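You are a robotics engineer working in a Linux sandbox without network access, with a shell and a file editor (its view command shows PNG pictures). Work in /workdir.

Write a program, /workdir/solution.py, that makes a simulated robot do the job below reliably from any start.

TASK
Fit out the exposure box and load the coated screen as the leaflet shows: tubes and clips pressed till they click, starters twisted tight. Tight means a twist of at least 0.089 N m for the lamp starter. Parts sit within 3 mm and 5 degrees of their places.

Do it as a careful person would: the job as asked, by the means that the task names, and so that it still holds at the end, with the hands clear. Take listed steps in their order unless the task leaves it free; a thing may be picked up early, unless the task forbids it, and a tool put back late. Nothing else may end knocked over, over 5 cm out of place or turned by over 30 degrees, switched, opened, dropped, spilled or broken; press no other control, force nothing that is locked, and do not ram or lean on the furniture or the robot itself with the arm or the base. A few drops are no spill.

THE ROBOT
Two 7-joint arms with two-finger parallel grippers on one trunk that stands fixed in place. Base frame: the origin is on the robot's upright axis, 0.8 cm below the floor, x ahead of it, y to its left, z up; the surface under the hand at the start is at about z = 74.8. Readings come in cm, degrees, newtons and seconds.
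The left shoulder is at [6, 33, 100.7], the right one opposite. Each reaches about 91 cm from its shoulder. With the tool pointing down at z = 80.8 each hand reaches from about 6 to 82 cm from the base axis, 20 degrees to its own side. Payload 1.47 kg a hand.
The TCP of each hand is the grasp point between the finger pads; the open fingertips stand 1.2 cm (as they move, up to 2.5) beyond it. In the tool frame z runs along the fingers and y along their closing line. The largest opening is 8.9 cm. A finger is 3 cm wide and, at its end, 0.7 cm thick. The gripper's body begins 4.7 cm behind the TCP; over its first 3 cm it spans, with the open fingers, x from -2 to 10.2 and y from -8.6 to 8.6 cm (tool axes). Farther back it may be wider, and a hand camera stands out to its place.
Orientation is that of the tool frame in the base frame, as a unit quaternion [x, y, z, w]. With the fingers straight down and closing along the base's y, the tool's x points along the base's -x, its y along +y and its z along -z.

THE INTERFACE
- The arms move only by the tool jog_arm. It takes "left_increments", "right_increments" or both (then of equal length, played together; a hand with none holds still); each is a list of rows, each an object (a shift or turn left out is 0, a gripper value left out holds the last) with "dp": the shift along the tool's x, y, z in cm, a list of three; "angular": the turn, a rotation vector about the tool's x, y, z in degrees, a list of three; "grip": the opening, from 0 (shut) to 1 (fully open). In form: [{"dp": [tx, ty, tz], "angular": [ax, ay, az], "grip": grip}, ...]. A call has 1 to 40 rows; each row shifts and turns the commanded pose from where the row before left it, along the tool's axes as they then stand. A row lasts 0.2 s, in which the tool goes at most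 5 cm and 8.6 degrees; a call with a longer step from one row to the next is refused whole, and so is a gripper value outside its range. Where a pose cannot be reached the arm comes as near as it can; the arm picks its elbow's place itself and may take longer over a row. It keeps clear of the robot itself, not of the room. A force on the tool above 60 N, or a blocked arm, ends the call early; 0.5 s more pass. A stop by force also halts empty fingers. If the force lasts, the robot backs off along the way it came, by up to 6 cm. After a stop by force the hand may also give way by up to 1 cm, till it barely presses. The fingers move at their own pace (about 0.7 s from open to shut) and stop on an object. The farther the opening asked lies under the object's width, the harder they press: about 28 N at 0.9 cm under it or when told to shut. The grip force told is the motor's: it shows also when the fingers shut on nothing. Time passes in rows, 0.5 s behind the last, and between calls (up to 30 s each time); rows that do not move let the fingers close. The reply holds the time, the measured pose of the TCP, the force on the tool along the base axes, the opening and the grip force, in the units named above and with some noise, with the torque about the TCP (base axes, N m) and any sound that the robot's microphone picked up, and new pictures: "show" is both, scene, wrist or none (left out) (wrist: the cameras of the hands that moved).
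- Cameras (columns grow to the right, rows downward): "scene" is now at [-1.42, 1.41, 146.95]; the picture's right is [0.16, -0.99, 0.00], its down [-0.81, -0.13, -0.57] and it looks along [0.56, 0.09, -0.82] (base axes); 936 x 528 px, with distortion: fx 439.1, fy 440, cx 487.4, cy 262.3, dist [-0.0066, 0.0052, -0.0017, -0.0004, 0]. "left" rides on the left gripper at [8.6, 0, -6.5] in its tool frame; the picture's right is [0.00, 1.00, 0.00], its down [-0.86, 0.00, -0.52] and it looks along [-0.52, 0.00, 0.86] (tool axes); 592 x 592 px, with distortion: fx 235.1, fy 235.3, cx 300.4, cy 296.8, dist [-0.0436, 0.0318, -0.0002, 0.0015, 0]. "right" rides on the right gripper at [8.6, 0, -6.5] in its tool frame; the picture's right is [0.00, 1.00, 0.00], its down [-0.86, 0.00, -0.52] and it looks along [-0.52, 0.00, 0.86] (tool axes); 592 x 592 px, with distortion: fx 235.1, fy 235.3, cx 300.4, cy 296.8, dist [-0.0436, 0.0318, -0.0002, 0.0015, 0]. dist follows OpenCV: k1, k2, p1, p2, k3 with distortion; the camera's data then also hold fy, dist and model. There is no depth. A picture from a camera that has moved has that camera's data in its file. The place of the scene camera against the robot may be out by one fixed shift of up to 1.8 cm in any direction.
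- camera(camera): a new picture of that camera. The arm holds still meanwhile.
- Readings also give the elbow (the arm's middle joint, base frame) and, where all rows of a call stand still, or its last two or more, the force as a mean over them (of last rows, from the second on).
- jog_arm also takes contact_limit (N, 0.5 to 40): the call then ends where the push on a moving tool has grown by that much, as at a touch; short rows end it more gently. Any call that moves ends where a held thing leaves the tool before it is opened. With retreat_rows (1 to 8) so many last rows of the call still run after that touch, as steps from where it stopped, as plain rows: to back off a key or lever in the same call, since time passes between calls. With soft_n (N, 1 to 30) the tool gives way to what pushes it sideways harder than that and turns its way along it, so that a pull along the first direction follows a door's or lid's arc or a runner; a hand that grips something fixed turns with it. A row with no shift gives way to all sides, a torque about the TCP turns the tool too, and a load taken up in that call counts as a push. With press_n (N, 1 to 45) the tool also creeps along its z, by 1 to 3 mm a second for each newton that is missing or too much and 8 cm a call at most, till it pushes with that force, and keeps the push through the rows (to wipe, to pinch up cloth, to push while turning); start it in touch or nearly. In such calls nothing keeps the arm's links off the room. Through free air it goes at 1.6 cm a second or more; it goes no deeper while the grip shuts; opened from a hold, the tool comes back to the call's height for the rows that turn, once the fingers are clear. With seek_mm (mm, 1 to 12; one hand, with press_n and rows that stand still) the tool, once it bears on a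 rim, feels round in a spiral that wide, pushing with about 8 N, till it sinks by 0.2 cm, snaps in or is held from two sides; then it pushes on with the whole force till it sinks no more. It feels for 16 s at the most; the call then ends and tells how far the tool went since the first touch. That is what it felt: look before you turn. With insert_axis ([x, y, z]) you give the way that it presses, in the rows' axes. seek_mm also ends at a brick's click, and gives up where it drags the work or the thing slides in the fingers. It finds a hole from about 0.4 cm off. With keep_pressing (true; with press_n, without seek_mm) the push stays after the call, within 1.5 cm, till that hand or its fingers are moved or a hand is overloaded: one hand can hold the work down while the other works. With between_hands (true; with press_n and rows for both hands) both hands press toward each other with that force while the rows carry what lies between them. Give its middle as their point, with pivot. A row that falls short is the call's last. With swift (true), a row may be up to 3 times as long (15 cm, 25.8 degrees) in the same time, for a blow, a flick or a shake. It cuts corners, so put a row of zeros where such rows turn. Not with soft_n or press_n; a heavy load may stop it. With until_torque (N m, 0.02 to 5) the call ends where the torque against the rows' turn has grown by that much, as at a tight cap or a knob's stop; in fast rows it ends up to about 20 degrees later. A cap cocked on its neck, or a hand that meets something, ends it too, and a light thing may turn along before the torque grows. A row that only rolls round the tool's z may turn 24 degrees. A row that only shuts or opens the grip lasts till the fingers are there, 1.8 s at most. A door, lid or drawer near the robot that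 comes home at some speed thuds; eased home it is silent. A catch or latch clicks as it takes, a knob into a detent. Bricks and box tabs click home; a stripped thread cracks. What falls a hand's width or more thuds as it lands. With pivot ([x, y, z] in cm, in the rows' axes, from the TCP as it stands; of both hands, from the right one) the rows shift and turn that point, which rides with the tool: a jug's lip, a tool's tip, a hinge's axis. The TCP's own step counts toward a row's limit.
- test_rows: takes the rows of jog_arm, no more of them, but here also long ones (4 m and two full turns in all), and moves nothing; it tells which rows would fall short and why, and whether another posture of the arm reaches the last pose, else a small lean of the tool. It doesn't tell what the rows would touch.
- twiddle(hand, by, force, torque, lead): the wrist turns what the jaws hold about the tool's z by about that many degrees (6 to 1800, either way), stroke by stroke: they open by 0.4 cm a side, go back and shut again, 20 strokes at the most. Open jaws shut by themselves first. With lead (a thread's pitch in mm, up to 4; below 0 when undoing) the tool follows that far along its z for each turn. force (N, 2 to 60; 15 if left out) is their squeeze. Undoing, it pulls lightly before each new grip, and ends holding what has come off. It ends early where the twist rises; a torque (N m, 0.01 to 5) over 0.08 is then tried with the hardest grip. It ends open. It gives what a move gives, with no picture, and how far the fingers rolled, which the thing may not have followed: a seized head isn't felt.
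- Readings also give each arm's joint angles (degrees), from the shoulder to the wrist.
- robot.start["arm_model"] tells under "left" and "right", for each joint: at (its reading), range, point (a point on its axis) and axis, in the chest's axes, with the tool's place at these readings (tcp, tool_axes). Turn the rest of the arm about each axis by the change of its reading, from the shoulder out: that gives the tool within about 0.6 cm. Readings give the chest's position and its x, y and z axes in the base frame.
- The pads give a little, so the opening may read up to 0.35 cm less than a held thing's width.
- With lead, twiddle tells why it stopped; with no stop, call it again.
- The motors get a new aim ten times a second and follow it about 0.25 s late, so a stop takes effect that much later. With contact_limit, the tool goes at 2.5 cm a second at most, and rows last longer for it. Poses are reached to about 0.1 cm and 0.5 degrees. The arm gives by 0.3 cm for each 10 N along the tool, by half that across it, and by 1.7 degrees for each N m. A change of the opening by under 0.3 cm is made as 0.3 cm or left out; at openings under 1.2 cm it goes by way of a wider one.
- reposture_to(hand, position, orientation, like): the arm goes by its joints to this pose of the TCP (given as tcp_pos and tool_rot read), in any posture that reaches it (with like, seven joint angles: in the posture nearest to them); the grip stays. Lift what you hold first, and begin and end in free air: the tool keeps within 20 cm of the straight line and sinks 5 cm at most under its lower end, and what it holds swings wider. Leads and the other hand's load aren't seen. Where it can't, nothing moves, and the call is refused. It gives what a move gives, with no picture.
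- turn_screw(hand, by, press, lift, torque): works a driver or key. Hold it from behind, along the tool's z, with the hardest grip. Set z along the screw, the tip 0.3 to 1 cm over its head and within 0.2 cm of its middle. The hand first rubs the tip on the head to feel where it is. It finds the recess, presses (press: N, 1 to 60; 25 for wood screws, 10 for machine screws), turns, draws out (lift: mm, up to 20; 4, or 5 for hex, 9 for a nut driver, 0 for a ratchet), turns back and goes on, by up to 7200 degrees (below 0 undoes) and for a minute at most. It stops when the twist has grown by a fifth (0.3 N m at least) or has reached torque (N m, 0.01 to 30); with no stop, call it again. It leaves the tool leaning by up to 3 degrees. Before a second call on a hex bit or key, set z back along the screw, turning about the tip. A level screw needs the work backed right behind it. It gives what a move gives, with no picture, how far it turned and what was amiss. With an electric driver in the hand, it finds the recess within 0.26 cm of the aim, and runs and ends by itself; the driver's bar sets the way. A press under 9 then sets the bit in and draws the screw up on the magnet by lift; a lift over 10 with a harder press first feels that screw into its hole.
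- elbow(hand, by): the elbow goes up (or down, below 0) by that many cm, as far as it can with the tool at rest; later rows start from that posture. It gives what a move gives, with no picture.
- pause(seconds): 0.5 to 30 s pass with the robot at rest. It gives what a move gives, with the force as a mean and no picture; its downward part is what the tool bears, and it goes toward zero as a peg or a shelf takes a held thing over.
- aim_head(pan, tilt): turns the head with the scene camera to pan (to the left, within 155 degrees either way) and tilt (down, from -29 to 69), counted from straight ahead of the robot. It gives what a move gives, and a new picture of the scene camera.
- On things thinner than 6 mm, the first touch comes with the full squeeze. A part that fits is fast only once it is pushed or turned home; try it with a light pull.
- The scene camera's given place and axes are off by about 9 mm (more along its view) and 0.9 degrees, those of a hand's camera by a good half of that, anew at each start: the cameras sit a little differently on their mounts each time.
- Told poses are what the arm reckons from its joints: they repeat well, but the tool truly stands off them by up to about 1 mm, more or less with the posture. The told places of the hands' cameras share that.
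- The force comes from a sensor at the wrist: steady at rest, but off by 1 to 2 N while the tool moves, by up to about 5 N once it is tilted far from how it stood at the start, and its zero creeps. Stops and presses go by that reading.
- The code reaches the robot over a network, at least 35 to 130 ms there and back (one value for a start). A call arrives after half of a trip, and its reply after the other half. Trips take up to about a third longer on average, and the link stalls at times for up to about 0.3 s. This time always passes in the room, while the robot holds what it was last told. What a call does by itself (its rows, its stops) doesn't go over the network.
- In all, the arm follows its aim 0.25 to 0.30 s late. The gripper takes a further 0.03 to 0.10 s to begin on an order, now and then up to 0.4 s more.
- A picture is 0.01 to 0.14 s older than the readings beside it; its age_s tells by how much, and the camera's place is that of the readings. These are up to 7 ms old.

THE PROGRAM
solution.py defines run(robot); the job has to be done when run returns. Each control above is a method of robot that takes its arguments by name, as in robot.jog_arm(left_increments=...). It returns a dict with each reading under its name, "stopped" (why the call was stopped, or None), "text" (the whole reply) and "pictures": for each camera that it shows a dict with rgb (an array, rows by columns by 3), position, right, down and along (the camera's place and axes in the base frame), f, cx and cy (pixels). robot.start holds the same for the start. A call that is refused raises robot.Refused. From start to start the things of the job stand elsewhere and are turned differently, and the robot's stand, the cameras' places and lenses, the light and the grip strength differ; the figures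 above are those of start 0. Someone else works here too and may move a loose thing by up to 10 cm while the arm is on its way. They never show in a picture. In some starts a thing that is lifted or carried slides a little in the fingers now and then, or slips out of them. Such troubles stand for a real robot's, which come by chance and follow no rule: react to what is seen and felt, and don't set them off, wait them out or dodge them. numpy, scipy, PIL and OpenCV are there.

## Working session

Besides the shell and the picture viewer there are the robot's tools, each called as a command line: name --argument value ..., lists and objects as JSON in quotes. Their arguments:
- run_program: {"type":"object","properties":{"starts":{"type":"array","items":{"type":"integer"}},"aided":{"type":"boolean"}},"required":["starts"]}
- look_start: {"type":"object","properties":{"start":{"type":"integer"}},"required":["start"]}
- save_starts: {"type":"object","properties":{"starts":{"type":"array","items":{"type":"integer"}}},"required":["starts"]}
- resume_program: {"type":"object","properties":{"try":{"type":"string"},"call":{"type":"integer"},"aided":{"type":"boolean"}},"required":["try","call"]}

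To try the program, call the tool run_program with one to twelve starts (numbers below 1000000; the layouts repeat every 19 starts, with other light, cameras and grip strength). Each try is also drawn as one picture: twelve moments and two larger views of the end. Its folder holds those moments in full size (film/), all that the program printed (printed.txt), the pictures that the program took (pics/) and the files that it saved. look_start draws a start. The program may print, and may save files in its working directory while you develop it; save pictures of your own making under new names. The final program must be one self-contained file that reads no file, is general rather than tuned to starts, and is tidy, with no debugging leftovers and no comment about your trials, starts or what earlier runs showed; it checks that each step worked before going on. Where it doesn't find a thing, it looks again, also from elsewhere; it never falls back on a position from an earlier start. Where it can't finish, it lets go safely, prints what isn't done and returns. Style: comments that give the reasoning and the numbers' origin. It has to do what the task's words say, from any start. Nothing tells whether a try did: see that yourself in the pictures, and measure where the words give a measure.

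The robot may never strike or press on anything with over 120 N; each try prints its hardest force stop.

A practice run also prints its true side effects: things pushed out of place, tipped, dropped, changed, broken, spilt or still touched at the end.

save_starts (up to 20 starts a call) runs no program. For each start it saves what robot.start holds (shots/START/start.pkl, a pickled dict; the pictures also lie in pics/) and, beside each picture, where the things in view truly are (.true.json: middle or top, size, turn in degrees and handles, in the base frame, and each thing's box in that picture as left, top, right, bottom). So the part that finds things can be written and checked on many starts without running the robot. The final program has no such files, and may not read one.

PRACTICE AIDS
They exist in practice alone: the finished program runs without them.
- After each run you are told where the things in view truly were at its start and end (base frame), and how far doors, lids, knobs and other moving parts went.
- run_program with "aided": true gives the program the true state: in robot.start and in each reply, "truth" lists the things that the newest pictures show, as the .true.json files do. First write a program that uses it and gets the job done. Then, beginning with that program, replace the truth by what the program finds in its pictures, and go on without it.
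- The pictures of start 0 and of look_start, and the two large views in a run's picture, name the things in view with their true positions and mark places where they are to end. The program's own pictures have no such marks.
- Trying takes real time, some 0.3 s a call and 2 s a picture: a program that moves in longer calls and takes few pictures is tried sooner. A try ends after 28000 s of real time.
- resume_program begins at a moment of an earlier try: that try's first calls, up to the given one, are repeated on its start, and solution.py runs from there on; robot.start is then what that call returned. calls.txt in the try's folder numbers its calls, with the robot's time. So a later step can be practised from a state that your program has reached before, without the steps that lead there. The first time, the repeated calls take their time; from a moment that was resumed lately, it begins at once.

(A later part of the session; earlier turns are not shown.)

```bash
cd /workdir && cat dev/p4_arm.py
```

```text
# ---------------------------------------------------------------- the arms

FULL_OPENING = 8.9
STILL = {"dp": [0, 0, 0]}
STIFFNESS = vec(90, 90, 40)  # N per cm: the arm's 67 across and 33 along, and some more to keep it calm
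ROW_SHIFT, ROW_TURN = 4.0, 8.0  # a little under a row's limits of 5 cm and 8.6 degrees


class Trouble(Exception):
    """A step did not work out."""


class Arm:
    """One arm: its kinematics, its latest readings and its moves."""

    def __init__(self, robot, side):
        self.robot, self.side = robot, side
        model, start = robot.start["arm_model"][side], robot.start
        chest = Pose(start["chest position"], np.array(start["chest axes"], float).T)
        self.points, self.axes = chest(model["point"]), unit(model["axis"]) @ chest.R.T
        self.zero, self.limits = vec(*model["at"]), np.array(model["range"], float)
        self.tool = chest @ Pose(model["tcp"], np.array(model["tool_axes"], float).T)
        self.shoulder = self.points[0]
        self.sign = 1 if side == "left" else -1  # the arms mirror each other
        self.mount = Mount()
        self.part = self.hold = self.grasp = None  # what it holds, how, and that part's pose in the tool frame
        self.unloaded = np.zeros((2, 3))
        self.clicked = False
        self.read(start)

    def read(self, reply):
        side = self.side
        self.pose = Pose(reply[side + "_tcp_pos"], Rotation.from_quat(reply[side + "_tool_rot"]).as_matrix())
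        self.wrench = np.array([reply[side + "_force"], reply[side + "_moment"]], float)
        self.push, self.moment = self.wrench - self.unloaded @ self.pose.R.T
        self.width, self.joints = reply[side + "_grip_width"], vec(*reply[side + "_joint angles"])
        self.clicked |= bool(re.search("heard.*(snap|click)", reply["text"]))
        if self.part:
            self.part.pose = self.pose @ self.grasp
        return reply

    # -- kinematics, for many postures at once

    def chain(self, joints):
        """The joints' points and axes and the tool's place and axes."""
        n = len(joints)
        R, shift = np.tile(np.eye(3), (n, 1, 1)), np.zeros((n, 3))
        points, axes = np.empty((n, 7, 3)), np.empty((n, 7, 3))
        for j, angle in enumerate(np.radians(joints - self.zero).T):
            points[:, j], axes[:, j] = R @ self.points[j] + shift, R @ self.axes[j]
            K = np.cross(np.eye(3), self.axes[j])
            R = R @ (np.eye(3) + np.sin(angle)[:, None, None] * K + (1 - np.cos(angle))[:, None, None] * (K @ K))
            shift = points[:, j] - R @ self.points[j]
        return points, axes, R @ self.tool.p + shift, R @ self.tool.R

    def bearings(self, poses):
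        """The camera's yaw counted from the arm's outward direction, 0 to 360 degrees.

        The last joint is at its stop near 0 and 360, so no move may cross there."""
        out, R = np.array([p.p - self.shoulder for p in poses]), np.array([p.R for p in poses])
        yaw = np.arctan2(-R[:, 1, 0] - R[:, 0, 1], R[:, 1, 1] - R[:, 0, 0])
        return np.degrees(yaw - np.arctan2(out[:, 1], out[:, 0])) % 360

    def polar(self, radius, azimuth, z, bearing=180.0, *lean):
        """A tool pose told from the shoulder."""
        p = flat(self.shoulder, azimuth)([radius, 0, 0])
        return aimed([p[0], p[1], z], azimuth + bearing, lean or (0, 0))

    def solve(self, poses):
        """Elbow-up joint angles for each pose, and how many degrees each has to spare."""
        goal, wanted = np.array([p.p for p in poses]), np.array([p.R for p in poses])
        joints = np.tile(vec(0, 15, 0, 95, 0, 75, 0), (len(poses), 1))
        out, bearing = goal - 20 * wanted[:, :, 2] - self.shoulder, self.bearings(poses)
        joints[:, 0] = -self.sign * np.degrees(np.arctan2(out[:, 1], out[:, 0]))
        joints[:, 6] = self.sign * (bearing - 180)
        free = [0, 1, 3, 4, 5, 6]  # the third joint stays at 0, which keeps the elbow up
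        for _ in range(14):
            points, axes, p, R = self.chain(joints)
            spin = 0.5 * np.cross(R, wanted, axis=1).sum(2)
            miss = np.c_[goal - p, 30 * spin]  # a radian counts as 30 cm
            J = np.concatenate([np.cross(axes, p[:, None] - points), 30 * axes], 2)[:, free]
            step = np.degrees(np.linalg.solve(J @ J.transpose(0, 2, 1) + 0.5 * np.eye(6), J @ miss[..., None])[..., 0])
            joints[:, free] += step / np.maximum(np.abs(step).max(1, keepdims=True) / 25, 1)
        spare = np.minimum(joints - self.limits[:, 0], self.limits[:, 1] - joints).min(1) - 12
        # The elbow is straight at 23 degrees and the wrist at 0; both are kept well bent.
        spare = np.min([spare, joints[:, 3] - 42, joints[:, 5] - 18, 158 - np.abs(bearing - 180)], 0)
        return joints, np.where(np.linalg.norm(miss, axis=1) < 0.2, spare, -90.0)

    # -- moves

    def rows(self, poses, shift=ROW_SHIFT, turning=ROW_TURN):
        """Rows that lead from where the tool is through the poses."""
        rows, last = [], self.pose
        for pose in poses:
            way, spin = pose.p - last.p, turn_of(last.R.T @ pose.R)
            n = int(max(norm(way) / shift, norm(spin) / turning)) + 1
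            for k in range(n):
                axes = last.R @ turn(spin * k / n)
                rows.append({"dp": (way @ axes / n).tolist(), "angular": (spin / n).tolist()})
            last = pose
        return rows

    def jog(self, rows, **options):
        for k in range(0, len(rows), 40):
            reply = self.read(self.robot.jog_arm(**{self.side + "_increments": rows[k:k + 40]}, **options))
            if self.part and self.width < self.hold.width - 0.7:
                raise Trouble(f"the {self.let_go().kind.name} slipped out of the fingers")
            if reply["stopped"]:
                break
        return reply

    def go(self, *poses, shift=ROW_SHIFT, turning=ROW_TURN, opening=None, **options):
        rows = self.rows(poses, shift, turning)
        if opening is not None:
            rows[len(rows) // 2]["grip"] = min(opening / FULL_OPENING, 1.0)
        return self.jog(rows, **options)

    def grip(self, opening):
        return self.jog([{"grip": float(np.clip(opening / FULL_OPENING, 0, 1))}])

    def let_go(self):
        """Forget the held part, and return it."""
        part, self.part = self.part, None
        return part

    def reposture(self, pose):
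        """Go there by the joints, ending with the elbow up."""
        self.read(self.robot.reposture_to(hand=self.side, position=pose.p.tolist(),
                                          orientation=Rotation.from_matrix(pose.R).as_quat().tolist(),
                                          like=self.solve([pose])[0][0].tolist()))

    def raise_elbow(self):
        """Left to itself the elbow wanders down to the side over many moves, till the arm locks."""
        now, best = self.chain(np.vstack([self.joints, self.solve([self.pose])[0]]))[0][:, 3, 2]
        if now < best - 1.2:
            self.read(self.robot.elbow(hand=self.side, by=20))

    def route(self, start, goal, tuck):
        """Poses that swing round the shoulder from start to goal.

        The turning is done no farther out than `tuck`, and never across the wrist's stop. A hand that
        leant out to reach far leans less as it comes in, or its wrist would lock straight."""
        marks = [vec(norm((p.p - self.shoulder)[:2]), heading(p.p - self.shoulder), p.p[2], bearing, *yaw_and_lean(p)[1])
                 for p, bearing in zip((start, goal), self.bearings([start, goal]))]
        marks[1:1] = [mark * min(tuck / mark[0], 1) ** vec(1, 0, 0, 0, 2, 2) for mark in marks]
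        poses = [self.polar(*marks[0])]
        for one, other in zip(marks, marks[1:]):
            change = other - one
            way = norm([change[0], max(one[0], other[0]) * np.radians(change[1]), change[2]])
            n = int(np.ceil(1.1 * max(way / ROW_SHIFT, norm([change[1] + change[3], *change[4:]]) / ROW_TURN)))
            poses += [self.polar(*(one + change * (k + 1) / n)) for k in range(n)]
        return poses

    def nudge(self, shift, spin=(0, 0, 0)):
        """One small step in base axes, and two still rows for a steady force reading."""
        R = self.pose.R
        return self.jog([{"dp": (vec(*shift) @ R).tolist(), "angular": (vec(*spin) @ R).tolist()}, STILL, STILL])

    def settle(self, pose):
        """Take out what the joints' play has left of a move to this pose."""
        for _ in range(3):
            miss = self.pose.step_to(pose)
            if norm(miss[:3]) < 0.04 and norm(miss[3:]) < 0.25:
                break
            self.go(pose, shift=0.5, turning=2.0)

    def tare(self):
        """Count forces from now. The sensor's errors turn with the tool, so they are kept in its axes."""
        self.jog([STILL] * 3)
        self.unloaded = self.wrench @ self.pose.R
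        self.push, self.moment = np.zeros((2, 3))

    def press(self, goal, force):
        """Sink toward a pose, and up to 1 cm past it, till the push is `force` or something clicks.

        In free air each step is steered back onto the line. In touch the hand gives way sideways
        instead, since the arm springs outward under load and would drag the part along.
        Returns how far above the goal it ended."""
        for _ in range(40):
            miss = self.pose.step_to(goal)
            if self.push[2] > force or self.clicked or miss[2] > 1.0:
                break
            if norm(self.push) < 1.2:
                self.nudge([*miss[:2], -0.2], miss[3:])
            else:
                self.nudge([*(self.push / STIFFNESS)[:2], -0.13])
        return self.pose.p[2] - goal.p[2]

    def relax(self):
        """Take the push off, or the hand would jump when the fingers open."""
        for _ in range(5):
            if self.push[2] < 4 and norm(self.push[:2]) < 2:
                break
            self.nudge((self.push - 2.5 * UP) / STIFFNESS)

    def look(self):
        """A picture at rest; the still row makes it come with the pose that belongs to it."""
        picture = self.jog([STILL], show="wrist")["pictures"][self.side]
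        pads = BLACK if self.width > 8 else HIDES  # wide open they show sharply; beside a part they shade it
        return View(picture, self.mount, [Thing(gripper(self.width, pads), self.pose)])
```

```bash
cd /workdir && cat dev/p5_bench.py
```

```text
# ---------------------------------------------------------------- what stands where

BENCH_GUESS = 74.3  # the bench is at about 74.8, and the robot stands up to 1 cm higher or lower
WORK_AREA = ((15, 110), (-85, 105))  # all that the two arms can reach in front of the robot
SURE = 0.45  # share of its outline that a thing shows in fair light; look-alikes stay under it
PRESENT = 0.25  # the share that it shows even in shade; a bare board gives about 0.1
LOOSE = (0.5, 0.5, 0.4, 15, 15, 15)  # how far a found thing may be off its first guess, cm and degrees
FIXED = 1e-3


def share_of(result):
    return result[1]


class Bench:
    """What is known to stand where."""

    def __init__(self):
        self.box = None
        self.fixtures = [Thing(TRUNK, Pose())]
        self.loose = []
        self.fitted = {}  # seat: the part in it
        self.spots = collections.defaultdict(list)  # kind: (thing, pose on it) where it can be put down meanwhile
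        self.mirages = collections.defaultdict(list)  # kind: places where one was not there on a closer look

    @property
    def level(self):
        return self.box.pose.p[2] if self.box else BENCH_GUESS

    def things(self, but=None):
        return [t for t in (self.box, *self.fixtures, *self.loose, *self.fitted.values()) if t and t is not but]

    def base(self, kind):
        """The thing that parts of this kind sit on."""
        return self.box if kind.base is BOX else self.fitted[kind.base.seats[0]]

    def squatter(self, kind, seat):
        """A loose part that lies at this seat without being properly in it."""
        place = self.base(kind).pose(seat.p)
        return next((part for part in self.loose if part.kind is kind and norm(part.pose.p - place) < 3), None)

    def missing(self, kind):
        return len(kind.seats) - sum(t.kind is kind for t in self.things())

    def room(self, cloud, poses, but=None):
        """For each pose, how near the points that ride with it come to anything; one cloud, or one each."""
        clouds = np.broadcast_to(cloud, (len(poses), *np.shape(cloud)[-2:]))
        points = np.vstack([pose(own) for pose, own in zip(poses, clouds)])
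        gaps = points[:, 2] - self.level
        low, high = points.min(0) - 3, points.max(0) + 3
        for thing in self.things(but):
            corners = thing.pose(thing.hull.cloud())
            if (corners.max(0) > low).all() and (corners.min(0) < high).all():
                near = points[:, 2] < corners[:, 2].max() + 3
                gaps[near] = np.minimum(gaps[near], thing.distance(points[near]))
        return np.minimum(gaps.reshape(len(poses), -1).min(1), 3)

    def over(self, pose, height, cloud=hand_cloud(4.0)):
        """The pose raised, if need be, till the lowest point that rides with it is that high over the bench."""
        return pose.moved(UP * max(self.level + height - pose(cloud)[:, 2].min(), 0))

    def find(self, kind, views, count, grounds, sigma=LOOSE, area=WORK_AREA, least=SURE):
        """Up to `count` things of a kind, besides the known ones, that show that share of their outline."""
        known, tried, found = self.things(), [], []
        for ground, rest in itertools.product(grounds, kind.rests):
            for pose in suggest(kind, rest, views, known, self.level + ground, area, count + 5):
                near = [view for view in views if view.shows(view.project(pose.p), -20)]
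                if len(near) >= min(len(views), 2):
                    pose, share = fit(kind.at(pose), near, known, sigma)
                    tried.append((pose, share - 0.1 * sum(norm(pose.p - p) < 2 for p in self.mirages[kind])))
        for pose, share in sorted(tried, key=share_of, reverse=True):
            thing = kind.at(pose)
            solid = [t for t in known + found if t.kind]
            if share > least and all(t.distance(pose(thing.cloud)).min() > -0.55 for t in solid):
                found.append(thing)
        self.tried = tried  #DEV
        return found[:count]

    def measure(self, part, views, reaches=(6, 3, 2, 2)):
        """Fix a loose part from two or more views; returns the share of its outline that they show.

        It lies level or is propped on a board's edge. Any much smaller tilt is noise."""
        others, propped = self.things(part), np.degrees(BOARD / (2 * part.hull.half.max()))
        pose, share = fit(part, views, others, LOOSE, reaches)
        for yaw in range(0, 360, 60) if part.kind is CLIP else ():  # its outline hardly leads the fit to its tilt
            tilted = part.pose.nudged(np.r_[0, 0, 0, swing(part.pose.axis, flat(yaw=yaw)([0.3, 0, 1]))], pose([0, 0, 0.6]))
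            other, better = fit(part.at(tilted), views, others, LOOSE, (4, 3, 2, 2))
            if better > share + 0.03:
                pose, share = other, better
        rest = min(part.kind.rests, key=lambda r: abs(r.axis[2] - pose.axis[2]))
        level = unit([*pose.axis[:2], 0]) * rest.axis[0] + UP * rest.axis[2]
        if angle_between(pose.axis, level) < 0.75 * propped:
            pose = pose.nudged(np.r_[0, 0, 0, swing(pose.axis, level)], pose(part.hull.middle))
            pose = fit(part.at(pose), views, others, (*LOOSE[:3], FIXED, FIXED, 5), (2, 2))[0]
        part.pose = pose
        return share

    def forget(self, part):
        self.loose.remove(part)
        self.mirages[part.kind].append(part.pose.p)

    def review(self, views, grounds=(0.7 * BOARD,), **search):
        """Bring the loose parts up to date with the views: forget what has gone and find what is missing."""
        def plain(part):
            return [view for view in views if view.sees(part.pose(part.hull.middle), self.things(part))]

        self.recover_box([view for view in views if view.sees(self.box.pose.p, [])])
        for part in self.loose[:]:
            if len(plain(part)) > 1 and self.measure(part, plain(part)) < (SURE + PRESENT) / 2:
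                self.loose.remove(part)
        for kind in (SCREEN, PANE, PAD, TUBE, CLIP, WEIGHT, STARTER):  # the plainest first: they explain most
            found = self.find(kind, views, self.missing(kind), grounds, **search) if self.missing(kind) else []
            self.loose += found
            for part in found:
                self.measure(part, plain(part), (3, 2))

    def note_spots(self):
        """Places that are known to be level: where something lies level, under the tubes, and on the pane."""
        for part in self.loose:
            if part.kind is TUBE:
                rack = Thing(RACK, flat(part.pose.p, heading(part.pose.axis)))
                self.fixtures.append(rack)
                self.add_spots(rack, flat([0, 0, -1.3]), (STARTER, CLIP, WEIGHT))
            if part.kind is PANE:
                for j, k in itertools.product(SIDES, SIDES):
                    self.add_spots(part, flat([10 * j, 4.5 * k, 0.5]), (STARTER, CLIP))
                for yaw in (0, 45, -45):
                    self.add_spots(part.at(part.pose), flat(yaw=yaw), (SCREEN, PAD))
            if part.kind is TUBE or part.pose.axis[2] > 0.99 + 0.009 * (not part.kind.period):
                self.spots[part.kind].append((part.at(part.pose), Pose()))

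    def add_spots(self, thing, place, kinds):
        for kind in kinds:
            self.spots[kind] += [(thing, place @ flat(yaw=yaw) @ rest) for rest in kind.rests
                                 for yaw in ((0,) if rest.axis[2] > 0.9 else (0, 90, 180, 270))]

    def lies_at(self, part, goal, views, limit):
        """Measure a part, and tell whether it is within `limit` cm of a pose, and 15 degrees for each cm."""
        pose, share = fit(part.at(goal), views, self.things(part), (0.3, 0.3, 0.2, 2, 2, 2))
        off = goal.step_to(pose)
        there = share > SURE and max(norm(off[:2]), abs(off[2]), norm(off[3:]) / 15) < limit
        part.pose = goal.nudged(off * [1, 1, 0, 0, 0, 1]) if there else pose
        return there

    def move_box(self, pose):
        """The fitted parts go along with the box."""
        step, pivot = self.box.pose.step_to(pose), self.box.pose.p
        for thing in (self.box, *self.fitted.values()):
            thing.pose = thing.pose.nudged(step, pivot)

    def follow_box(self, views):
        """Fix the box anew. Each arm's told poses are off in their own way, and pressing can shift it."""
        pose, share = fit(self.box, views, self.things(), (0.3, 0.3, 0.1, FIXED, FIXED, 0.5),
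                          riders=list(self.fitted.values()))
        if share < SURE:
            raise Trouble("the box is not where it was")
        self.move_box(pose)

    def recover_box(self, views):
        """If someone has moved the box, find it again; they move things by 10 cm at the most."""
        box, sigma = self.box, (1, 1, FIXED, FIXED, FIXED, 3)
        riders = list(self.fitted.values())
        if len(views) < 2 or fit(box, views, self.things(), sigma, riders=riders)[1] > SURE:
            return
        before = box.pose
        for guess in suggest(BOX, Pose(), views, [], self.level, [both(32, middle) for middle in before.p[:2]], 4):
            self.move_box(flat(guess.p, before.yaw + wrap(guess.yaw - before.yaw, 180)))
            pose, share = fit(box, views, self.things(), sigma, (14, 9, 6, 3, 2, 2), riders=riders)
            if share > SURE:
                return self.move_box(pose)
        self.move_box(before)


# ---------------------------------------------------------------- planning

Option = collections.namedtuple("Option", "cost arm hold pose opening")  # pose: the part's, as it is held
Move = collections.namedtuple("Move", "cost part take put seat")  # no seat: it is only put down on the way
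NO_WAY = 1e3
IMPOSSIBLE = Move(NO_WAY, None, None, None, None)
DETOUR = 4.0  # the cost of putting a part down and taking it anew; 12 degrees of lean cost 1


def cost_of(choice):
    return choice.cost


class Planner:
    """Chooses arms, holds and ways that are within reach and clear of everything."""

    def __init__(self, bench, arms):
        self.bench, self.arms = bench, arms
        self.failures = []  # (arm, tool pose) of each try that went wrong, so that the next is made otherwise

    def options(self, part, poses, holds, taking=True, twist=0):
        """The cheapest Option for each arm and hold, of those that serve the part at one of the poses."""
        pairs = [(hold, pose) for hold in holds for pose in poses if (pose @ hold.tool).axis[2] < -0.5]
        if not pairs:
            return {}
        turns = [flat(yaw=yaw) for yaw in np.linspace(0, -twist, 1 + twist // 25)]
        tools = [pose @ twisted @ hold.tool for hold, pose in pairs for twisted in turns]

        def least(values):
            return np.reshape(values, (len(pairs), -1)).min(1)

        # The fingers come in with 0.8 cm to spare on each side, or with 0.3 where it is cramped.
        gaps, widths = (1.6, 0.6), np.repeat([hold.width for hold, _ in pairs], len(turns))
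        room = np.array([least(self.bench.room([hand_cloud(w + gap) for w in widths], tools, part)) for gap in gaps])
        cramp = np.where(room > 0.08, 4 * np.maximum(0.7 - room, 0), NO_WAY) + [[0.0], [1.0]]
        effort = cramp.min(0) + [hold.cost + angle_between((pose @ hold.tool).axis, -UP) / 12 for hold, pose in pairs]
        if taking:
            effort += NO_WAY * (least(self.bench.room([jaw_cloud(w) for w in widths], tools, part)) < 0.08)
            sights = unit([tool(CAMERA) + 2 * UP - poses[0].p for tool in tools])
            effort += 2.5 * (least(cast(self.bench.things(part), poses[0].p + 0.3 * UP, sights)[0]) < 15)
        best = {}
        for arm in self.arms:
            spare = least(np.minimum(arm.solve(tools)[1], arm.solve([t.moved(9 * UP) for t in tools])[1] + 4))
            wound = -least(-np.abs(arm.bearings(tools) - 180))
            cost = effort + wound / 300 + np.where(spare > 0, np.maximum(15 - spare, 0) / 6, NO_WAY)
            for failed in (tool for who, tool in self.failures if who is arm):
                cost += DETOUR * (least([norm(t.p - failed.p) / 4 + norm(t.R - failed.R) for t in tools]) < 1)
            for k in np.argsort(cost)[:np.sum(cost < NO_WAY)]:
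                best.setdefault((arm, pairs[k][0]), Option(cost[k], arm, *pairs[k], widths[k * len(turns)]
                                                           + gaps[cramp[:, k].argmin()]))
        return best

    def takes(self, part, pose, either_end):
        kind = part.kind
        if kind is STARTER and abs(pose.axis[2]) < 0.7:  # its holds are made for a level frame
            poses = [p for p in kind.twins(pose, either_end) if abs(p.R[2, 1]) < 0.1]
            return self.options(part, poses, [CROSSWISE, *FETCHING])
        return self.options(part, kind.twins(pose, kind is TUBE), kind.holds)

    def puts(self, kind, seat):
        goals = kind.twins(self.bench.base(kind).pose @ seat, kind is TUBE)
        puts = {}
        for twist in (105, 50) if kind is STARTER else (0,):  # a good quarter turn, if need be in two strokes
            puts = puts or self.options(self.bench.squatter(kind, seat), goals, kind.holds, False, twist)
        return puts

    def stopovers(self, part):
        """For each free spot, the Options for setting the part down there, or for taking it from there."""
        result = []
        for thing, place in self.bench.spots[part.kind]:
            rest = thing.pose @ place
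            heights = rest(part.cloud)[:, 2]
            if self.bench.room(part.cloud[heights > heights.min() + 0.45], [rest], part)[0] > 0.05:
                result.append(self.takes(part, rest, False))
        return result

    def put_down(self, arm):
        """The best Option for being rid of what an arm holds."""
        key = arm, arm.hold
        return min((there[key] for there in self.stopovers(arm.part) if key in there), key=cost_of, default=None)

    @staticmethod
    def leg(part, seat, takes, puts, onward=0.0):
        """The cheapest Move without a stop: one hand and one hold, or a starter passed to the other hand."""
        pairs = [(take, puts[key]) for key, take in takes.items() if key in puts]
        pairs += [(take, put) for take in takes.values() if take.hold is CROSSWISE
                  for put in puts.values() if put.arm is not take.arm and put.hold in STARTER.holds]
        return min((Move(take.cost + put.cost + onward, part, take, put, seat) for take, put in pairs),
                   key=cost_of, default=IMPOSSIBLE)

    def onward_costs(self, stopovers, puts):
        """For each stopover, the cost of going on from there to the seat, with one more stop at the most."""
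        direct = [DETOUR + self.leg(None, None, there, puts).cost for there in stopovers]
        best = np.argsort(direct)[:6]
        return [min(cost, *(DETOUR + self.leg(None, None, there, stopovers[k], direct[k]).cost for k in best))
                for there, cost in zip(stopovers, direct)]

    def best_move(self, part, seat, takes, puts, stopovers, onward):
        """The first leg of the cheapest way that gets a part to a seat."""
        if self.bench.squatter(part.kind, seat) not in (None, part):
            return IMPOSSIBLE
        askew = part.kind is CLIP and part.pose.axis[2] < 0.995  # its hole is tight, so better stand it level first
        return min([self.leg(part, seat, takes, puts, 2 * DETOUR * askew),
                    *(self.leg(part, None, takes, there, cost) for there, cost in zip(stopovers, onward))], key=cost_of)

    def next_move(self, kind):
        """Pair the loose parts with the empty seats as cheaply as can be, and begin with the easiest."""
        parts = [part for part in self.bench.loose if part.kind is kind]
        seats = [seat for seat in kind.seats if seat not in self.bench.fitted]
        if not parts:
            raise Trouble(f"no {kind.name} is to be seen")
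        takes = {part: self.takes(part, part.pose, not part.ends_known) for part in parts}
        puts = {seat: self.puts(kind, seat) for seat in seats}
        for roundabout in (False, True):
            stopovers = self.stopovers(parts[0].at(Pose())) if roundabout else []
            onward = {seat: self.onward_costs(stopovers, puts[seat]) for seat in seats}
            table = {(part, seat): self.best_move(part, seat, takes[part], puts[seat], stopovers, onward[seat])
                     for part in parts for seat in seats}
            moves = min(([table[pair] for pair in zip(parts, order)]
                         for order in itertools.permutations(seats, len(parts))),
                        key=lambda pairing: sum(move.cost for move in pairing))
            if max(move.cost for move in moves) < 2 * DETOUR:
                break
        move = min(moves, key=cost_of)
        if move.cost >= NO_WAY:
            raise Trouble(f"no hand can take a {kind.name} to its place")
        return move

    def allows(self, arm, pose):
        return arm.solve([pose])[1][0] > -9 and self.bench.room(hand_cloud(arm.hold.width), [pose])[0] > 0.08

    def route(self, arm, goal):
        """The lowest way to a pose that keeps the hand and its load clear of everything."""
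        cloud = hand_cloud(np.ceil(min(arm.width, 8.0)))
        if arm.part:
            cloud = np.vstack([cloud, arm.grasp(arm.part.cloud)])
        # 8.5 cm is over any loose part, also one that was moved unseen.
        for height, tuck in itertools.product((8.5, 10, 11.5, 14, 16, 18, 23, 29), (99, 72, 64, 55, 46)):
            poses = arm.route(*(self.bench.over(pose, height, cloud) for pose in (arm.pose, goal)), tuck)
            if self.bench.room(cloud, poses).min() > 1.2 and arm.solve(poses)[1].min() > -9:
                return poses + [goal]
        raise Trouble("there is no free way for the arm")

    def viewpoints(self, arm, target, distance, number=3):
        """Poses from which the hand's camera sees a point, from as different sides as the arm allows."""
        poses, flaws = [], []
        for yaw, lean, more in itertools.product(range(0, 360, 12), (0, 20, -15, -30), (0, 8)):
            tool = aimed((0, 0, 0), yaw, (0, lean))
            # A ray 24 degrees off the tool's axis passes the fingers well.
            poses.append(tool.moved(target - tool(CAMERA + (distance + more) * turn([0, -24, 0])[:, 2])))
            flaws.append(abs(lean) / 3 + more)
        usable = (arm.solve(poses)[1] > 5) & (self.bench.room(hand_cloud(8.0), poses) > 2.9)
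        usable &= [norm((pose.p - arm.shoulder)[:2]) > 26 for pose in poses]
        poses, flaws = [pose for pose, ok in zip(poses, usable) if ok], np.array(flaws)[usable]
        if not poses:
            return []
        eyes = np.array([pose(CAMERA) for pose in poses])
        chosen = [int(np.argmin(arm.bearings(poses) / 8 + flaws))]
        while len(chosen) < number:
            apart = np.min([np.linalg.norm(eyes - eyes[k], axis=1) for k in chosen], 0)
            chosen.append(int(np.argmax(apart - flaws)))
        return sorted((poses[k] for k in chosen), key=lambda pose: arm.bearings([pose])[0])
```

```bash
cd /workdir && cat dev/p6_job.py
```

```text
# ---------------------------------------------------------------- the job

TIGHT = 0.089  # N m, from the task
TOUCH = 3.0  # N: a clear touch that shifts nothing
SEATED = 0.2  # cm: the task allows 0.3, and the cameras are good to about 0.1


class Job:
    def __init__(self, robot):
        self.robot = robot
        self.arms = [Arm(robot, side) for side in ("left", "right")]
        self.bench = Bench()
        self.planner = Planner(self.bench, self.arms)
        self.focus = None  # where work was last done: the first place to look when something is amiss
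        self.attempt = None  # the arm and the tool's pose of that work

    # -- getting about

    def other(self, arm):
        return self.arms[arm is self.arms[0]]

    def rest_pose(self, arm):
        """Out to its own side, where it is clear of the other arm and of the head's view."""
        return arm.polar(32, 45 * arm.sign, BENCH_GUESS + 32)

    def park(self, arm):
        if norm(arm.pose.p - self.rest_pose(arm).p) > 3:
            self.swing_to(arm, self.rest_pose(arm))

    def travel(self, arm, goal, opening=None):
        self.park(self.other(arm))
        self.swing_to(arm, goal, opening)

    def swing_to(self, arm, goal, opening=None):
        for _ in range(3):
            arm.go(*self.planner.route(arm, goal), opening=opening)
            arm.raise_elbow()
            miss = arm.pose.step_to(goal)
            if norm(miss[:3]) < 1.5 and norm(miss[3:]) < 4:
                return
            # A joint has met its stop. Sort that out high up.
            high = arm.polar(45, heading(arm.pose.p - arm.shoulder), self.bench.level + 30)
            arm.go(arm.pose.moved(UP * max(high.p[2] - 4 - arm.pose.p[2], 0)))
            arm.reposture(high)
        raise Trouble("the arm does not get where it should")

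    # -- looking

    def looks(self, arm, poses):
        views = []
        for pose in poses:
            self.travel(arm, pose, FULL_OPENING)
            views.append(arm.look())
        return views

    def sweep(self, arm):
        """Four pictures from above that cover all that the arm can reach."""
        poses = [arm.polar(radius, outward * arm.sign, self.bench.level + 29, 180, 0, 25)
                 for radius, outward in ((52, -42), (60, -10), (58, 25), (37, 10))]
        return self.looks(arm, [pose for pose in poses if self.bench.room(hand_cloud(8.0), [pose])[0] > 2])

    def look_at_box(self, arm):
        return self.looks(arm, self.planner.viewpoints(arm, self.bench.box.pose([0, 0, 4]), 34))

    def glances(self):
        """Pictures of the whole bench, one by one as they are needed: from the head, then from the hands."""
        for aside, tilt in ((0, 48), (-20, 42), (20, 54)):
            reply = self.robot.aim_head(pan=self.robot.start["head pan, tilt"][0] + aside, tilt=tilt)
            yield View(reply["pictures"]["scene"])
        for arm in () if self.bench.box else self.arms:
            yield from self.sweep(arm)

    def find_box(self):
        """A first place for the box and for the leaflet behind it, good to some 3 cm."""
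        bench, leaflets = self.bench, []
        for view in self.glances():
            bench.box = bench.box or next(iter(bench.find(BOX, [view], 1, [0], (2, 2, 2, 1, 1, 4))), None)
            if bench.box:
                behind = ((bench.box.pose.p[0] + 10, 115), both(45, bench.box.pose.p[1]))
                leaflets = bench.find(LEAFLET, [view], 1, [0], (2, 2, 0.5, FIXED, FIXED, 6), behind)
                if leaflets:
                    break
        if not bench.box:
            raise Trouble("the exposure box is not to be seen")
        drop = (BENCH_GUESS - bench.level) * UP  # the head's camera knows its own height less well than that
        bench.fixtures += [leaflet.at(leaflet.pose.moved(drop)) for leaflet in leaflets]
        bench.box.pose = flat(bench.box.pose.p + drop, bench.box.pose.yaw)

    def calibrate(self, arm, views, sigma):
        """Find how the hand's camera sits, and with that where the box truly is and which way round."""
        box = self.bench.box
        box.pose, _ = fit(box, views, [], sigma, (32, 20, 14, 10, 6, 4), mount=arm.mount)
        box.pose = max((box.pose, box.pose @ flat(yaw=180)), key=lambda p: fit(box.at(p), views, [], sigma, (3, 2))[1])
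        box.pose, share = fit(box, views, [], sigma, (3, 2, 2), mount=arm.mount)
        if share < SURE:
            raise Trouble(f"the {arm.side} camera does not make out the box")

    def survey(self):
        for arm in reversed(self.arms):
            arm.reposture(self.rest_pose(arm))
        self.find_box()
        views, sigma = [], (2, 2, 2, FIXED, FIXED, 3)
        for arm in sorted(self.arms, key=lambda a: norm(a.shoulder - self.bench.box.pose.p)):
            own = self.look_at_box(arm) + self.sweep(arm)
            self.calibrate(arm, [v for v in own if v.sees(self.bench.box.pose.p, [])], sigma)
            views, sigma = views + own, (0.05, 0.05, 0.03, FIXED, FIXED, 0.1)  # the arms agree to a millimetre
        self.bench.review(views)
        self.bench.note_spots()

    def look_again(self, kind):
        """Bring the picture of the bench up to date: first where work was last done, then everywhere."""
        bench = self.bench
        grounds = [0.7 * BOARD, 1.5] + [p.pose.p[2] - bench.level + lift for p in bench.fitted.values()
                                        for under, lift in ((PANE, 0.5), (PAD, 3.0)) if p.kind is under]
        if self.focus is not None:
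            arm = min(self.arms, key=lambda a: norm(a.shoulder - self.focus))
            views = self.looks(arm, self.planner.viewpoints(arm, vec(*self.focus[:2], bench.level + 3), 30))
            reach = 14 + kind.at(Pose()).hull.half.max()  # someone may move a thing by 10 cm
            bench.review(views, grounds, area=[both(reach, middle) for middle in self.focus[:2]])
        if bench.missing(kind):
            views = [view for arm in self.arms for view in self.look_at_box(arm) + self.sweep(arm)]
            bench.review(views, grounds, least=(SURE + PRESENT) / 2)  # the closer look before taking it will tell

    def aside(self, arm, pose):
        """A pose 7 cm to one side: a picture from there and one from the pose itself give depth."""
        poses = [pose.moved(7 * k * unit(pose.R[:, 1] * [1, 1, 0])) for k in SIDES]
        score = np.minimum(arm.solve(poses)[1], 20 * (self.bench.room(hand_cloud(6.0), poses) - 1.5))
        return poses[np.argmax(score)] if score.max() > -3 else pose

    # -- taking

    def locate(self, part, views):
        """Fix a loose part from the newest views; someone may have moved it even between them."""
        others = self.bench.things(part)
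        if len(outline(part, views[-1], others)[0]) > 12:  # or else something is in front of it
            part.pose, share = fit(part, views[-1:], others, (0.5, 0.5, 0.1, 2, 2, 4), (9, 5, 3, 2))
            if len(views) > 1 and share > PRESENT:
                share = self.bench.measure(part, views, (4, 3, 2, 2)) - 0.05
            if share < PRESENT:
                self.bench.forget(part)
                raise Trouble(f"the {part.kind.name} is not where it was")

    def pick(self, part, take):
        """Take a part, unless it lies so differently from what was thought that a new plan is needed."""
        arm, hold = take.arm, take.hold
        tool = take.pose @ hold.tool
        part.pose, self.focus, self.attempt = take.pose, take.pose.p, (arm, tool)
        clear = part.pose(part.cloud)[:, 2].max() - self.bench.level + 1.2
        self.travel(arm, self.aside(arm, self.bench.over(tool, max(clear + 2, 9))), take.opening)
        views = [arm.look()]
        self.locate(part, views)
        arm.go(self.bench.over(part.pose @ hold.tool, max(clear + 2, 9)), shift=2.0)
        self.descend(arm, self.bench.over(part.pose @ hold.tool, clear))
        views.append(arm.look())
        self.locate(part, views)
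        if norm(part.pose.p - take.pose.p) > 1.0 or angle_between(part.pose.axis, take.pose.axis) > 8:
            return False
        tool = part.pose @ hold.tool
        arm.settle(self.bench.over(tool, clear - 0.7))
        self.descend(arm, tool.moved(0.25 * UP))
        arm.tare()
        arm.settle(tool)
        if arm.push[2] > 1.5:  # a fingertip is on a board's edge
            arm.nudge(UP * (arm.push[2] / STIFFNESS[2] + 0.15))
        self.close_on(arm, part, hold)
        self.bench.loose.remove(part)
        arm.go(arm.pose.moved(4 * UP), shift=1.0)
        if norm((part.pose.p - tool.p)[:2]) > 5:  # it will sag, and the way must allow for that
            self.measure_grasp(arm)
        return True

    def descend(self, arm, pose):
        """Go gently, and back out if anything is in the way."""
        start = arm.pose
        arm.go(pose, shift=0.5, turning=4.0, contact_limit=5)
        if norm(arm.pose.p - pose.p) > 0.5:
            arm.go(start, shift=1.0)
            raise Trouble("something is in the hand's way")

    def close_on(self, arm, part, hold):
        opening = arm.width
        arm.grip(0)
        if abs(arm.width - hold.width) > 0.4:
            arm.grip(opening)
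            raise Trouble(f"the fingers did not close on the {part.kind.name}")
        grasp = arm.pose.inv() @ part.pose
        pinched = grasp(hold.tool([0, 0, 1.5]))
        arm.part, arm.hold, arm.grasp = part, hold, grasp.moved([0, -pinched[1], 0])  # the pads centre it

    def measure_grasp(self, arm, suspect=False):
        """See how the part sits in the fingers now. Returns the picture, with the part as cover."""
        view, part = arm.look(), arm.part
        part.pose = fit_in_hand(part, arm.pose, view, self.bench.things(), suspect)
        arm.grasp = arm.pose.inv() @ part.pose
        view.hand.append(part.at(part.pose))
        return view

    def hand_over(self, giver, hold):
        """Pass a starter between the hands, from a crosswise hold to one from its end or back.

        The two tools meet in a V in front of the chest, each on its own half of the starter."""
        taker, part = self.other(giver), giver.part
        across = giver if giver.hold is CROSSWISE else taker
        meeting = aimed([45, 0, self.bench.level + 21], -90 * across.sign, (0, -48)) @ CROSSWISE.tool.inv()
        self.travel(giver, meeting @ giver.hold.tool)
        self.focus = meeting.p
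        self.measure_grasp(giver)
        slid = (giver.hold.tool @ giver.grasp).p
        if norm(slid) > 0.6:
            raise Trouble("the starter has slid in the fingers")
        # Along the starter the taker keeps its distance from the giver's fingers, wherever the starter is.
        tool = giver.pose @ giver.hold.tool.inv() @ Pose([*slid[:2], 0.08]) @ hold.tool
        if hold is CROSSWISE:
            tool = tool.moved(-0.16 * meeting.axis)
        way_in = tool.axis if hold is CROSSWISE else -meeting.axis
        self.swing_to(taker, tool.moved(-9 * way_in), hold.width + 1.4)
        taker.settle(tool.moved(-3 * way_in))
        self.descend(taker, tool)
        self.close_on(taker, part, hold)
        giver.let_go()
        giver.grip(hold.width + 1.2)
        giver.go(giver.pose.moved(-6 * giver.pose.axis if giver is across else 6 * meeting.axis), shift=1.5)

    # -- placing

    def hover(self, arm, goal, lead, suspect=False):
        """Bring the held part to just over the place where its guides begin; return the tool's last pose.

        goal() gives the part's pose in its place, by what is known at the time."""
        bench, part = self.bench, arm.part
        self.focus, self.attempt, views = goal().p, (arm, goal() @ arm.hold.tool), []
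        for height in (lead + 3.0, lead + 0.5):
            pose = goal().moved(height * UP) @ arm.grasp.inv()
            if views:
                self.descend(arm, pose)
            else:
                self.travel(arm, bench.over(pose, 9.2, arm.grasp(part.cloud)))
            views.append(self.measure_grasp(arm, suspect))
            if bench.box.hull.distance(bench.box.pose.local(goal().p)) < 3:
                bench.follow_box(views)
        arm.settle(goal().moved(height * UP) @ arm.grasp.inv())
        arm.tare()
        arm.clicked = False
        return goal() @ arm.grasp.inv()

    def feel_for_hole(self, arm, force):
        """Whether the part sank into a hole nearby, or proved to be in one."""
        reply = arm.jog([STILL] * 3, press_n=force, seek_mm=4, insert_axis=(-UP @ arm.pose.R).tolist())
        arm.jog([STILL] * 2)
        return "sank" in (reply["stopped"] or "")

    def seat_tube(self, arm, tool):
        """Between its two holders there is only 0.15 cm of play; on top of one it stops 1.9 cm high."""
        if arm.press(tool, TOUCH) < 1.0:
            arm.press(tool, 26)
        return arm.clicked

    def seat_clip(self, arm, tool):
        if arm.press(tool, TOUCH) > 0.6 and not arm.clicked:
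            self.feel_for_hole(arm, 12)
        if arm.pose.p[2] - tool.p[2] < 0.85:
            arm.press(tool, 45)
        return arm.clicked

    def seat_starter(self, arm, tool):
        """A bayonet: a quarter turn clockwise to a stop, turned on till the twist is well over TIGHT.

        Upside down, a starter turns freely."""
        if arm.press(tool, TOUCH) > 0.2 and not self.feel_for_hole(arm, 8):
            return False
        part, start, turned, twist = arm.part, arm.pose, 0.0, 0.0
        for _ in range(70):
            if turned > 120 or (turned > 80 and twist > 2 * TIGHT):
                break
            # Against the stop each degree adds 0.6 N m, so the steps are small where it may come.
            near_stop = turned > 86 and (turned < 93 or twist > 0.35 * TIGHT)
            spin = vec(0, 0, 0, 0, 0, -0.6 if near_stop else -8 if turned < 76 else -3)
            if start.step_to(arm.pose)[5] < -40 and not self.planner.allows(arm, arm.pose.nudged(spin, part.pose.p)):
                self.wind_back(arm, start)
            before, step = arm.pose, arm.pose.step_to(arm.pose.nudged(spin, part.pose.p))
            arm.nudge(step[:3] + 0.7 * (arm.push - 4 * UP) / STIFFNESS, step[3:])
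            turned -= before.step_to(arm.pose)[5]
            twist = (arm.moment + np.cross(arm.pose.p - part.pose.p, arm.push) / 100)[2]
            self.twists = getattr(self, "twists", []) + ["%.0f:%.2f" % (turned, twist)]  #DEV
        # It would turn as freely on the socket's rim, but there it stands 0.5 cm higher.
        part.upside_down = twist < 0.4 * TIGHT and arm.pose.p[2] - tool.p[2] < 0.3
        return twist > 1.15 * TIGHT

    def wind_back(self, arm, start):
        """Take a new grip on a half-turned starter, with the hand as it was at the start."""
        arm.relax()
        back, part = arm.pose.step_to(start)[5], arm.let_go()
        arm.grip(arm.hold.width + 0.6)
        arm.go(*(arm.pose.nudged(vec(0, 0, 0, 0, 0, back * k / 12), part.pose.p) for k in range(1, 13)))
        part.pose = part.pose.nudged(vec(0, 0, 0, 0, 0, back))
        self.close_on(arm, part, arm.hold)

    def lay_in(self, arm, tool):
        """The pane, screen, pad and weights lie loose between low guides; on one they stop too high."""
        return arm.press(tool, TOUCH) < (0.2 if arm.part.kind is WEIGHT else 0.45)

    def release(self, arm, opening):
        """Open and rise straight up; the part is a loose thing again till it has been checked."""
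        arm.relax()
        part = arm.let_go()
        self.bench.loose.append(part)
        arm.grip(opening)
        top = part.pose(part.cloud)[:, 2].max() - self.bench.level
        arm.go(self.bench.over(arm.pose, top + 1.5), shift=1.0)
        return part

    def set_down(self, put):
        arm = put.arm
        arm.press(self.hover(arm, lambda: put.pose, 0.6), TOUCH / 2)
        return self.release(arm, put.opening)

    def turn_over(self, arm):
        """Lay an upside-down starter on the board, to be taken by its other end."""
        self.hand_over(arm, CROSSWISE)
        put = self.planner.put_down(self.other(arm))
        if not put:
            raise Trouble("there is no place to lay the starter down")
        part = self.set_down(put)
        part.pose, part.ends_known, part.upside_down = part.pose @ END_FOR_END, True, False

    def place(self, put, seat):
        arm, bench = put.arm, self.bench
        part, kind, base = arm.part, arm.part.kind, bench.base(arm.part.kind)
        within = base.pose.inv() @ put.pose
        fasten = {TUBE: self.seat_tube, STARTER: self.seat_starter, CLIP: self.seat_clip}.get(kind)
        # The camera judges worst along the tool's x, so further tries aim a little off that way.
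        for tries, off in enumerate((0, 0, 0.15, -0.15)):
            tool = self.hover(arm, lambda: base.pose @ within, kind.lead, suspect=tries > 0)
            tool = tool.moved(off * unit(tool.R[:, 0] * [1, 1, 0]))
            if (fasten or self.lay_in)(arm, tool) or not self.lift_out(arm, fasten):
                break
            if part.upside_down:
                return self.turn_over(arm)
        else:
            raise Trouble(f"the {kind.name} does not go home")
        self.release(arm, put.opening)
        part.pose = base.pose @ within
        if not fasten:  # the others have told by a click or by their twist that they are home
            self.check_laid(arm, part, within)
        bench.loose.remove(part)
        bench.fitted[seat] = part

    def lift_out(self, arm, may_be_fast):
        """Lift the part for another try. If it stands a light pull it is home after all, and stays."""
        arm.relax()
        for _ in range(5 if may_be_fast else 0):
            arm.nudge(0.13 * UP + arm.push * [1, 1, 0] / STIFFNESS)
            if arm.push[2] < -4:
                arm.nudge(arm.push / STIFFNESS)
                return False
        arm.go(arm.pose.moved((arm.part.kind.lead + 2) * UP), shift=0.5)
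        return True

    def check_laid(self, arm, part, within):
        """Measure the part against its seat from two sides. If it is off it stays loose, to be taken again."""
        views = [arm.look()]
        self.swing_to(arm, self.aside(arm, self.bench.over(arm.pose.moved(6 * UP), 10)))
        views.append(arm.look())
        self.bench.follow_box(views)
        if not self.bench.lies_at(part, self.bench.base(part.kind).pose @ within, views, SEATED):
            raise Trouble(f"the {part.kind.name} is not in its place")

    # -- the whole

    def empty_hands(self):
        """Put down whatever is held: on a known level spot, or else gently on what lies below."""
        for arm in self.arms:
            with contextlib.suppress(Trouble):
                put = arm.part and self.planner.put_down(arm)
                if put:
                    self.travel(arm, self.bench.over(put.pose @ arm.grasp.inv(), 10))
            if arm.part:
                self.focus = arm.part.pose.p
                with contextlib.suppress(Trouble):
                    arm.go(arm.pose.moved(UP * (self.bench.level - arm.pose.p[2])), shift=0.3, contact_limit=TOUCH)
                    self.release(arm, arm.width + 1.0)

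    def fit_all(self, kind):
        """One step of the leaflet. After any mishap: hands empty, look again, plan again."""
        bench, mishaps, unsure = self.bench, 0, False
        for _ in range(12 * len(kind.seats)):
            if all(seat in bench.fitted for seat in kind.seats):
                return
            try:
                if unsure or bench.missing(kind) == sum(seat not in bench.fitted for seat in kind.seats):
                    self.look_again(kind)
                unsure = False
                move = self.planner.next_move(kind)
                if not self.pick(move.part, move.take):
                    continue
                if move.put.arm is not move.take.arm:
                    self.hand_over(move.take.arm, move.put.hold)
                if move.seat:
                    self.place(move.put, move.seat)
                else:
                    self.set_down(move.put)
            except (Trouble, self.robot.Refused) as trouble:
                print(f"{kind.name}: {trouble}")
                self.planner.failures += [self.attempt] if self.attempt and mishaps else []
                self.empty_hands()
                mishaps, unsure = mishaps + 1, True
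                if mishaps > 4 + 2 * len(kind.seats):
                    break
        raise Trouble(f"cannot fit every {kind.name}")

    def inspect(self):
        """A last look from three sides at all that is not under the pane."""
        bench = self.bench
        views = self.look_at_box(min(self.arms, key=lambda arm: norm(arm.shoulder - bench.box.pose.p)))
        bench.follow_box(views)
        for seat, part in list(bench.fitted.items()):
            if ORDER.index(part.kind) > ORDER.index(PANE) and not bench.lies_at(part, part.pose, views, 0.3):
                bench.loose.append(bench.fitted.pop(seat))

    def undone(self):
        counts = ((sum(seat not in self.bench.fitted for seat in kind.seats), kind) for kind in ORDER)
        return [f"{count} x {kind.name}" for count, kind in counts if count]


def run(robot):
    job = Job(robot)
    try:
        job.survey()
        for kind in ORDER:
            job.fit_all(kind)
        job.inspect()
    except (Trouble, robot.Refused) as trouble:
        print(f"Stopped: {trouble}.")
    for arm in job.arms:
        with contextlib.suppress(Trouble, robot.Refused):
            job.park(arm)
    print("Not fitted: " + ", ".join(job.undone()) if job.undone() else "All parts are fitted.")
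```

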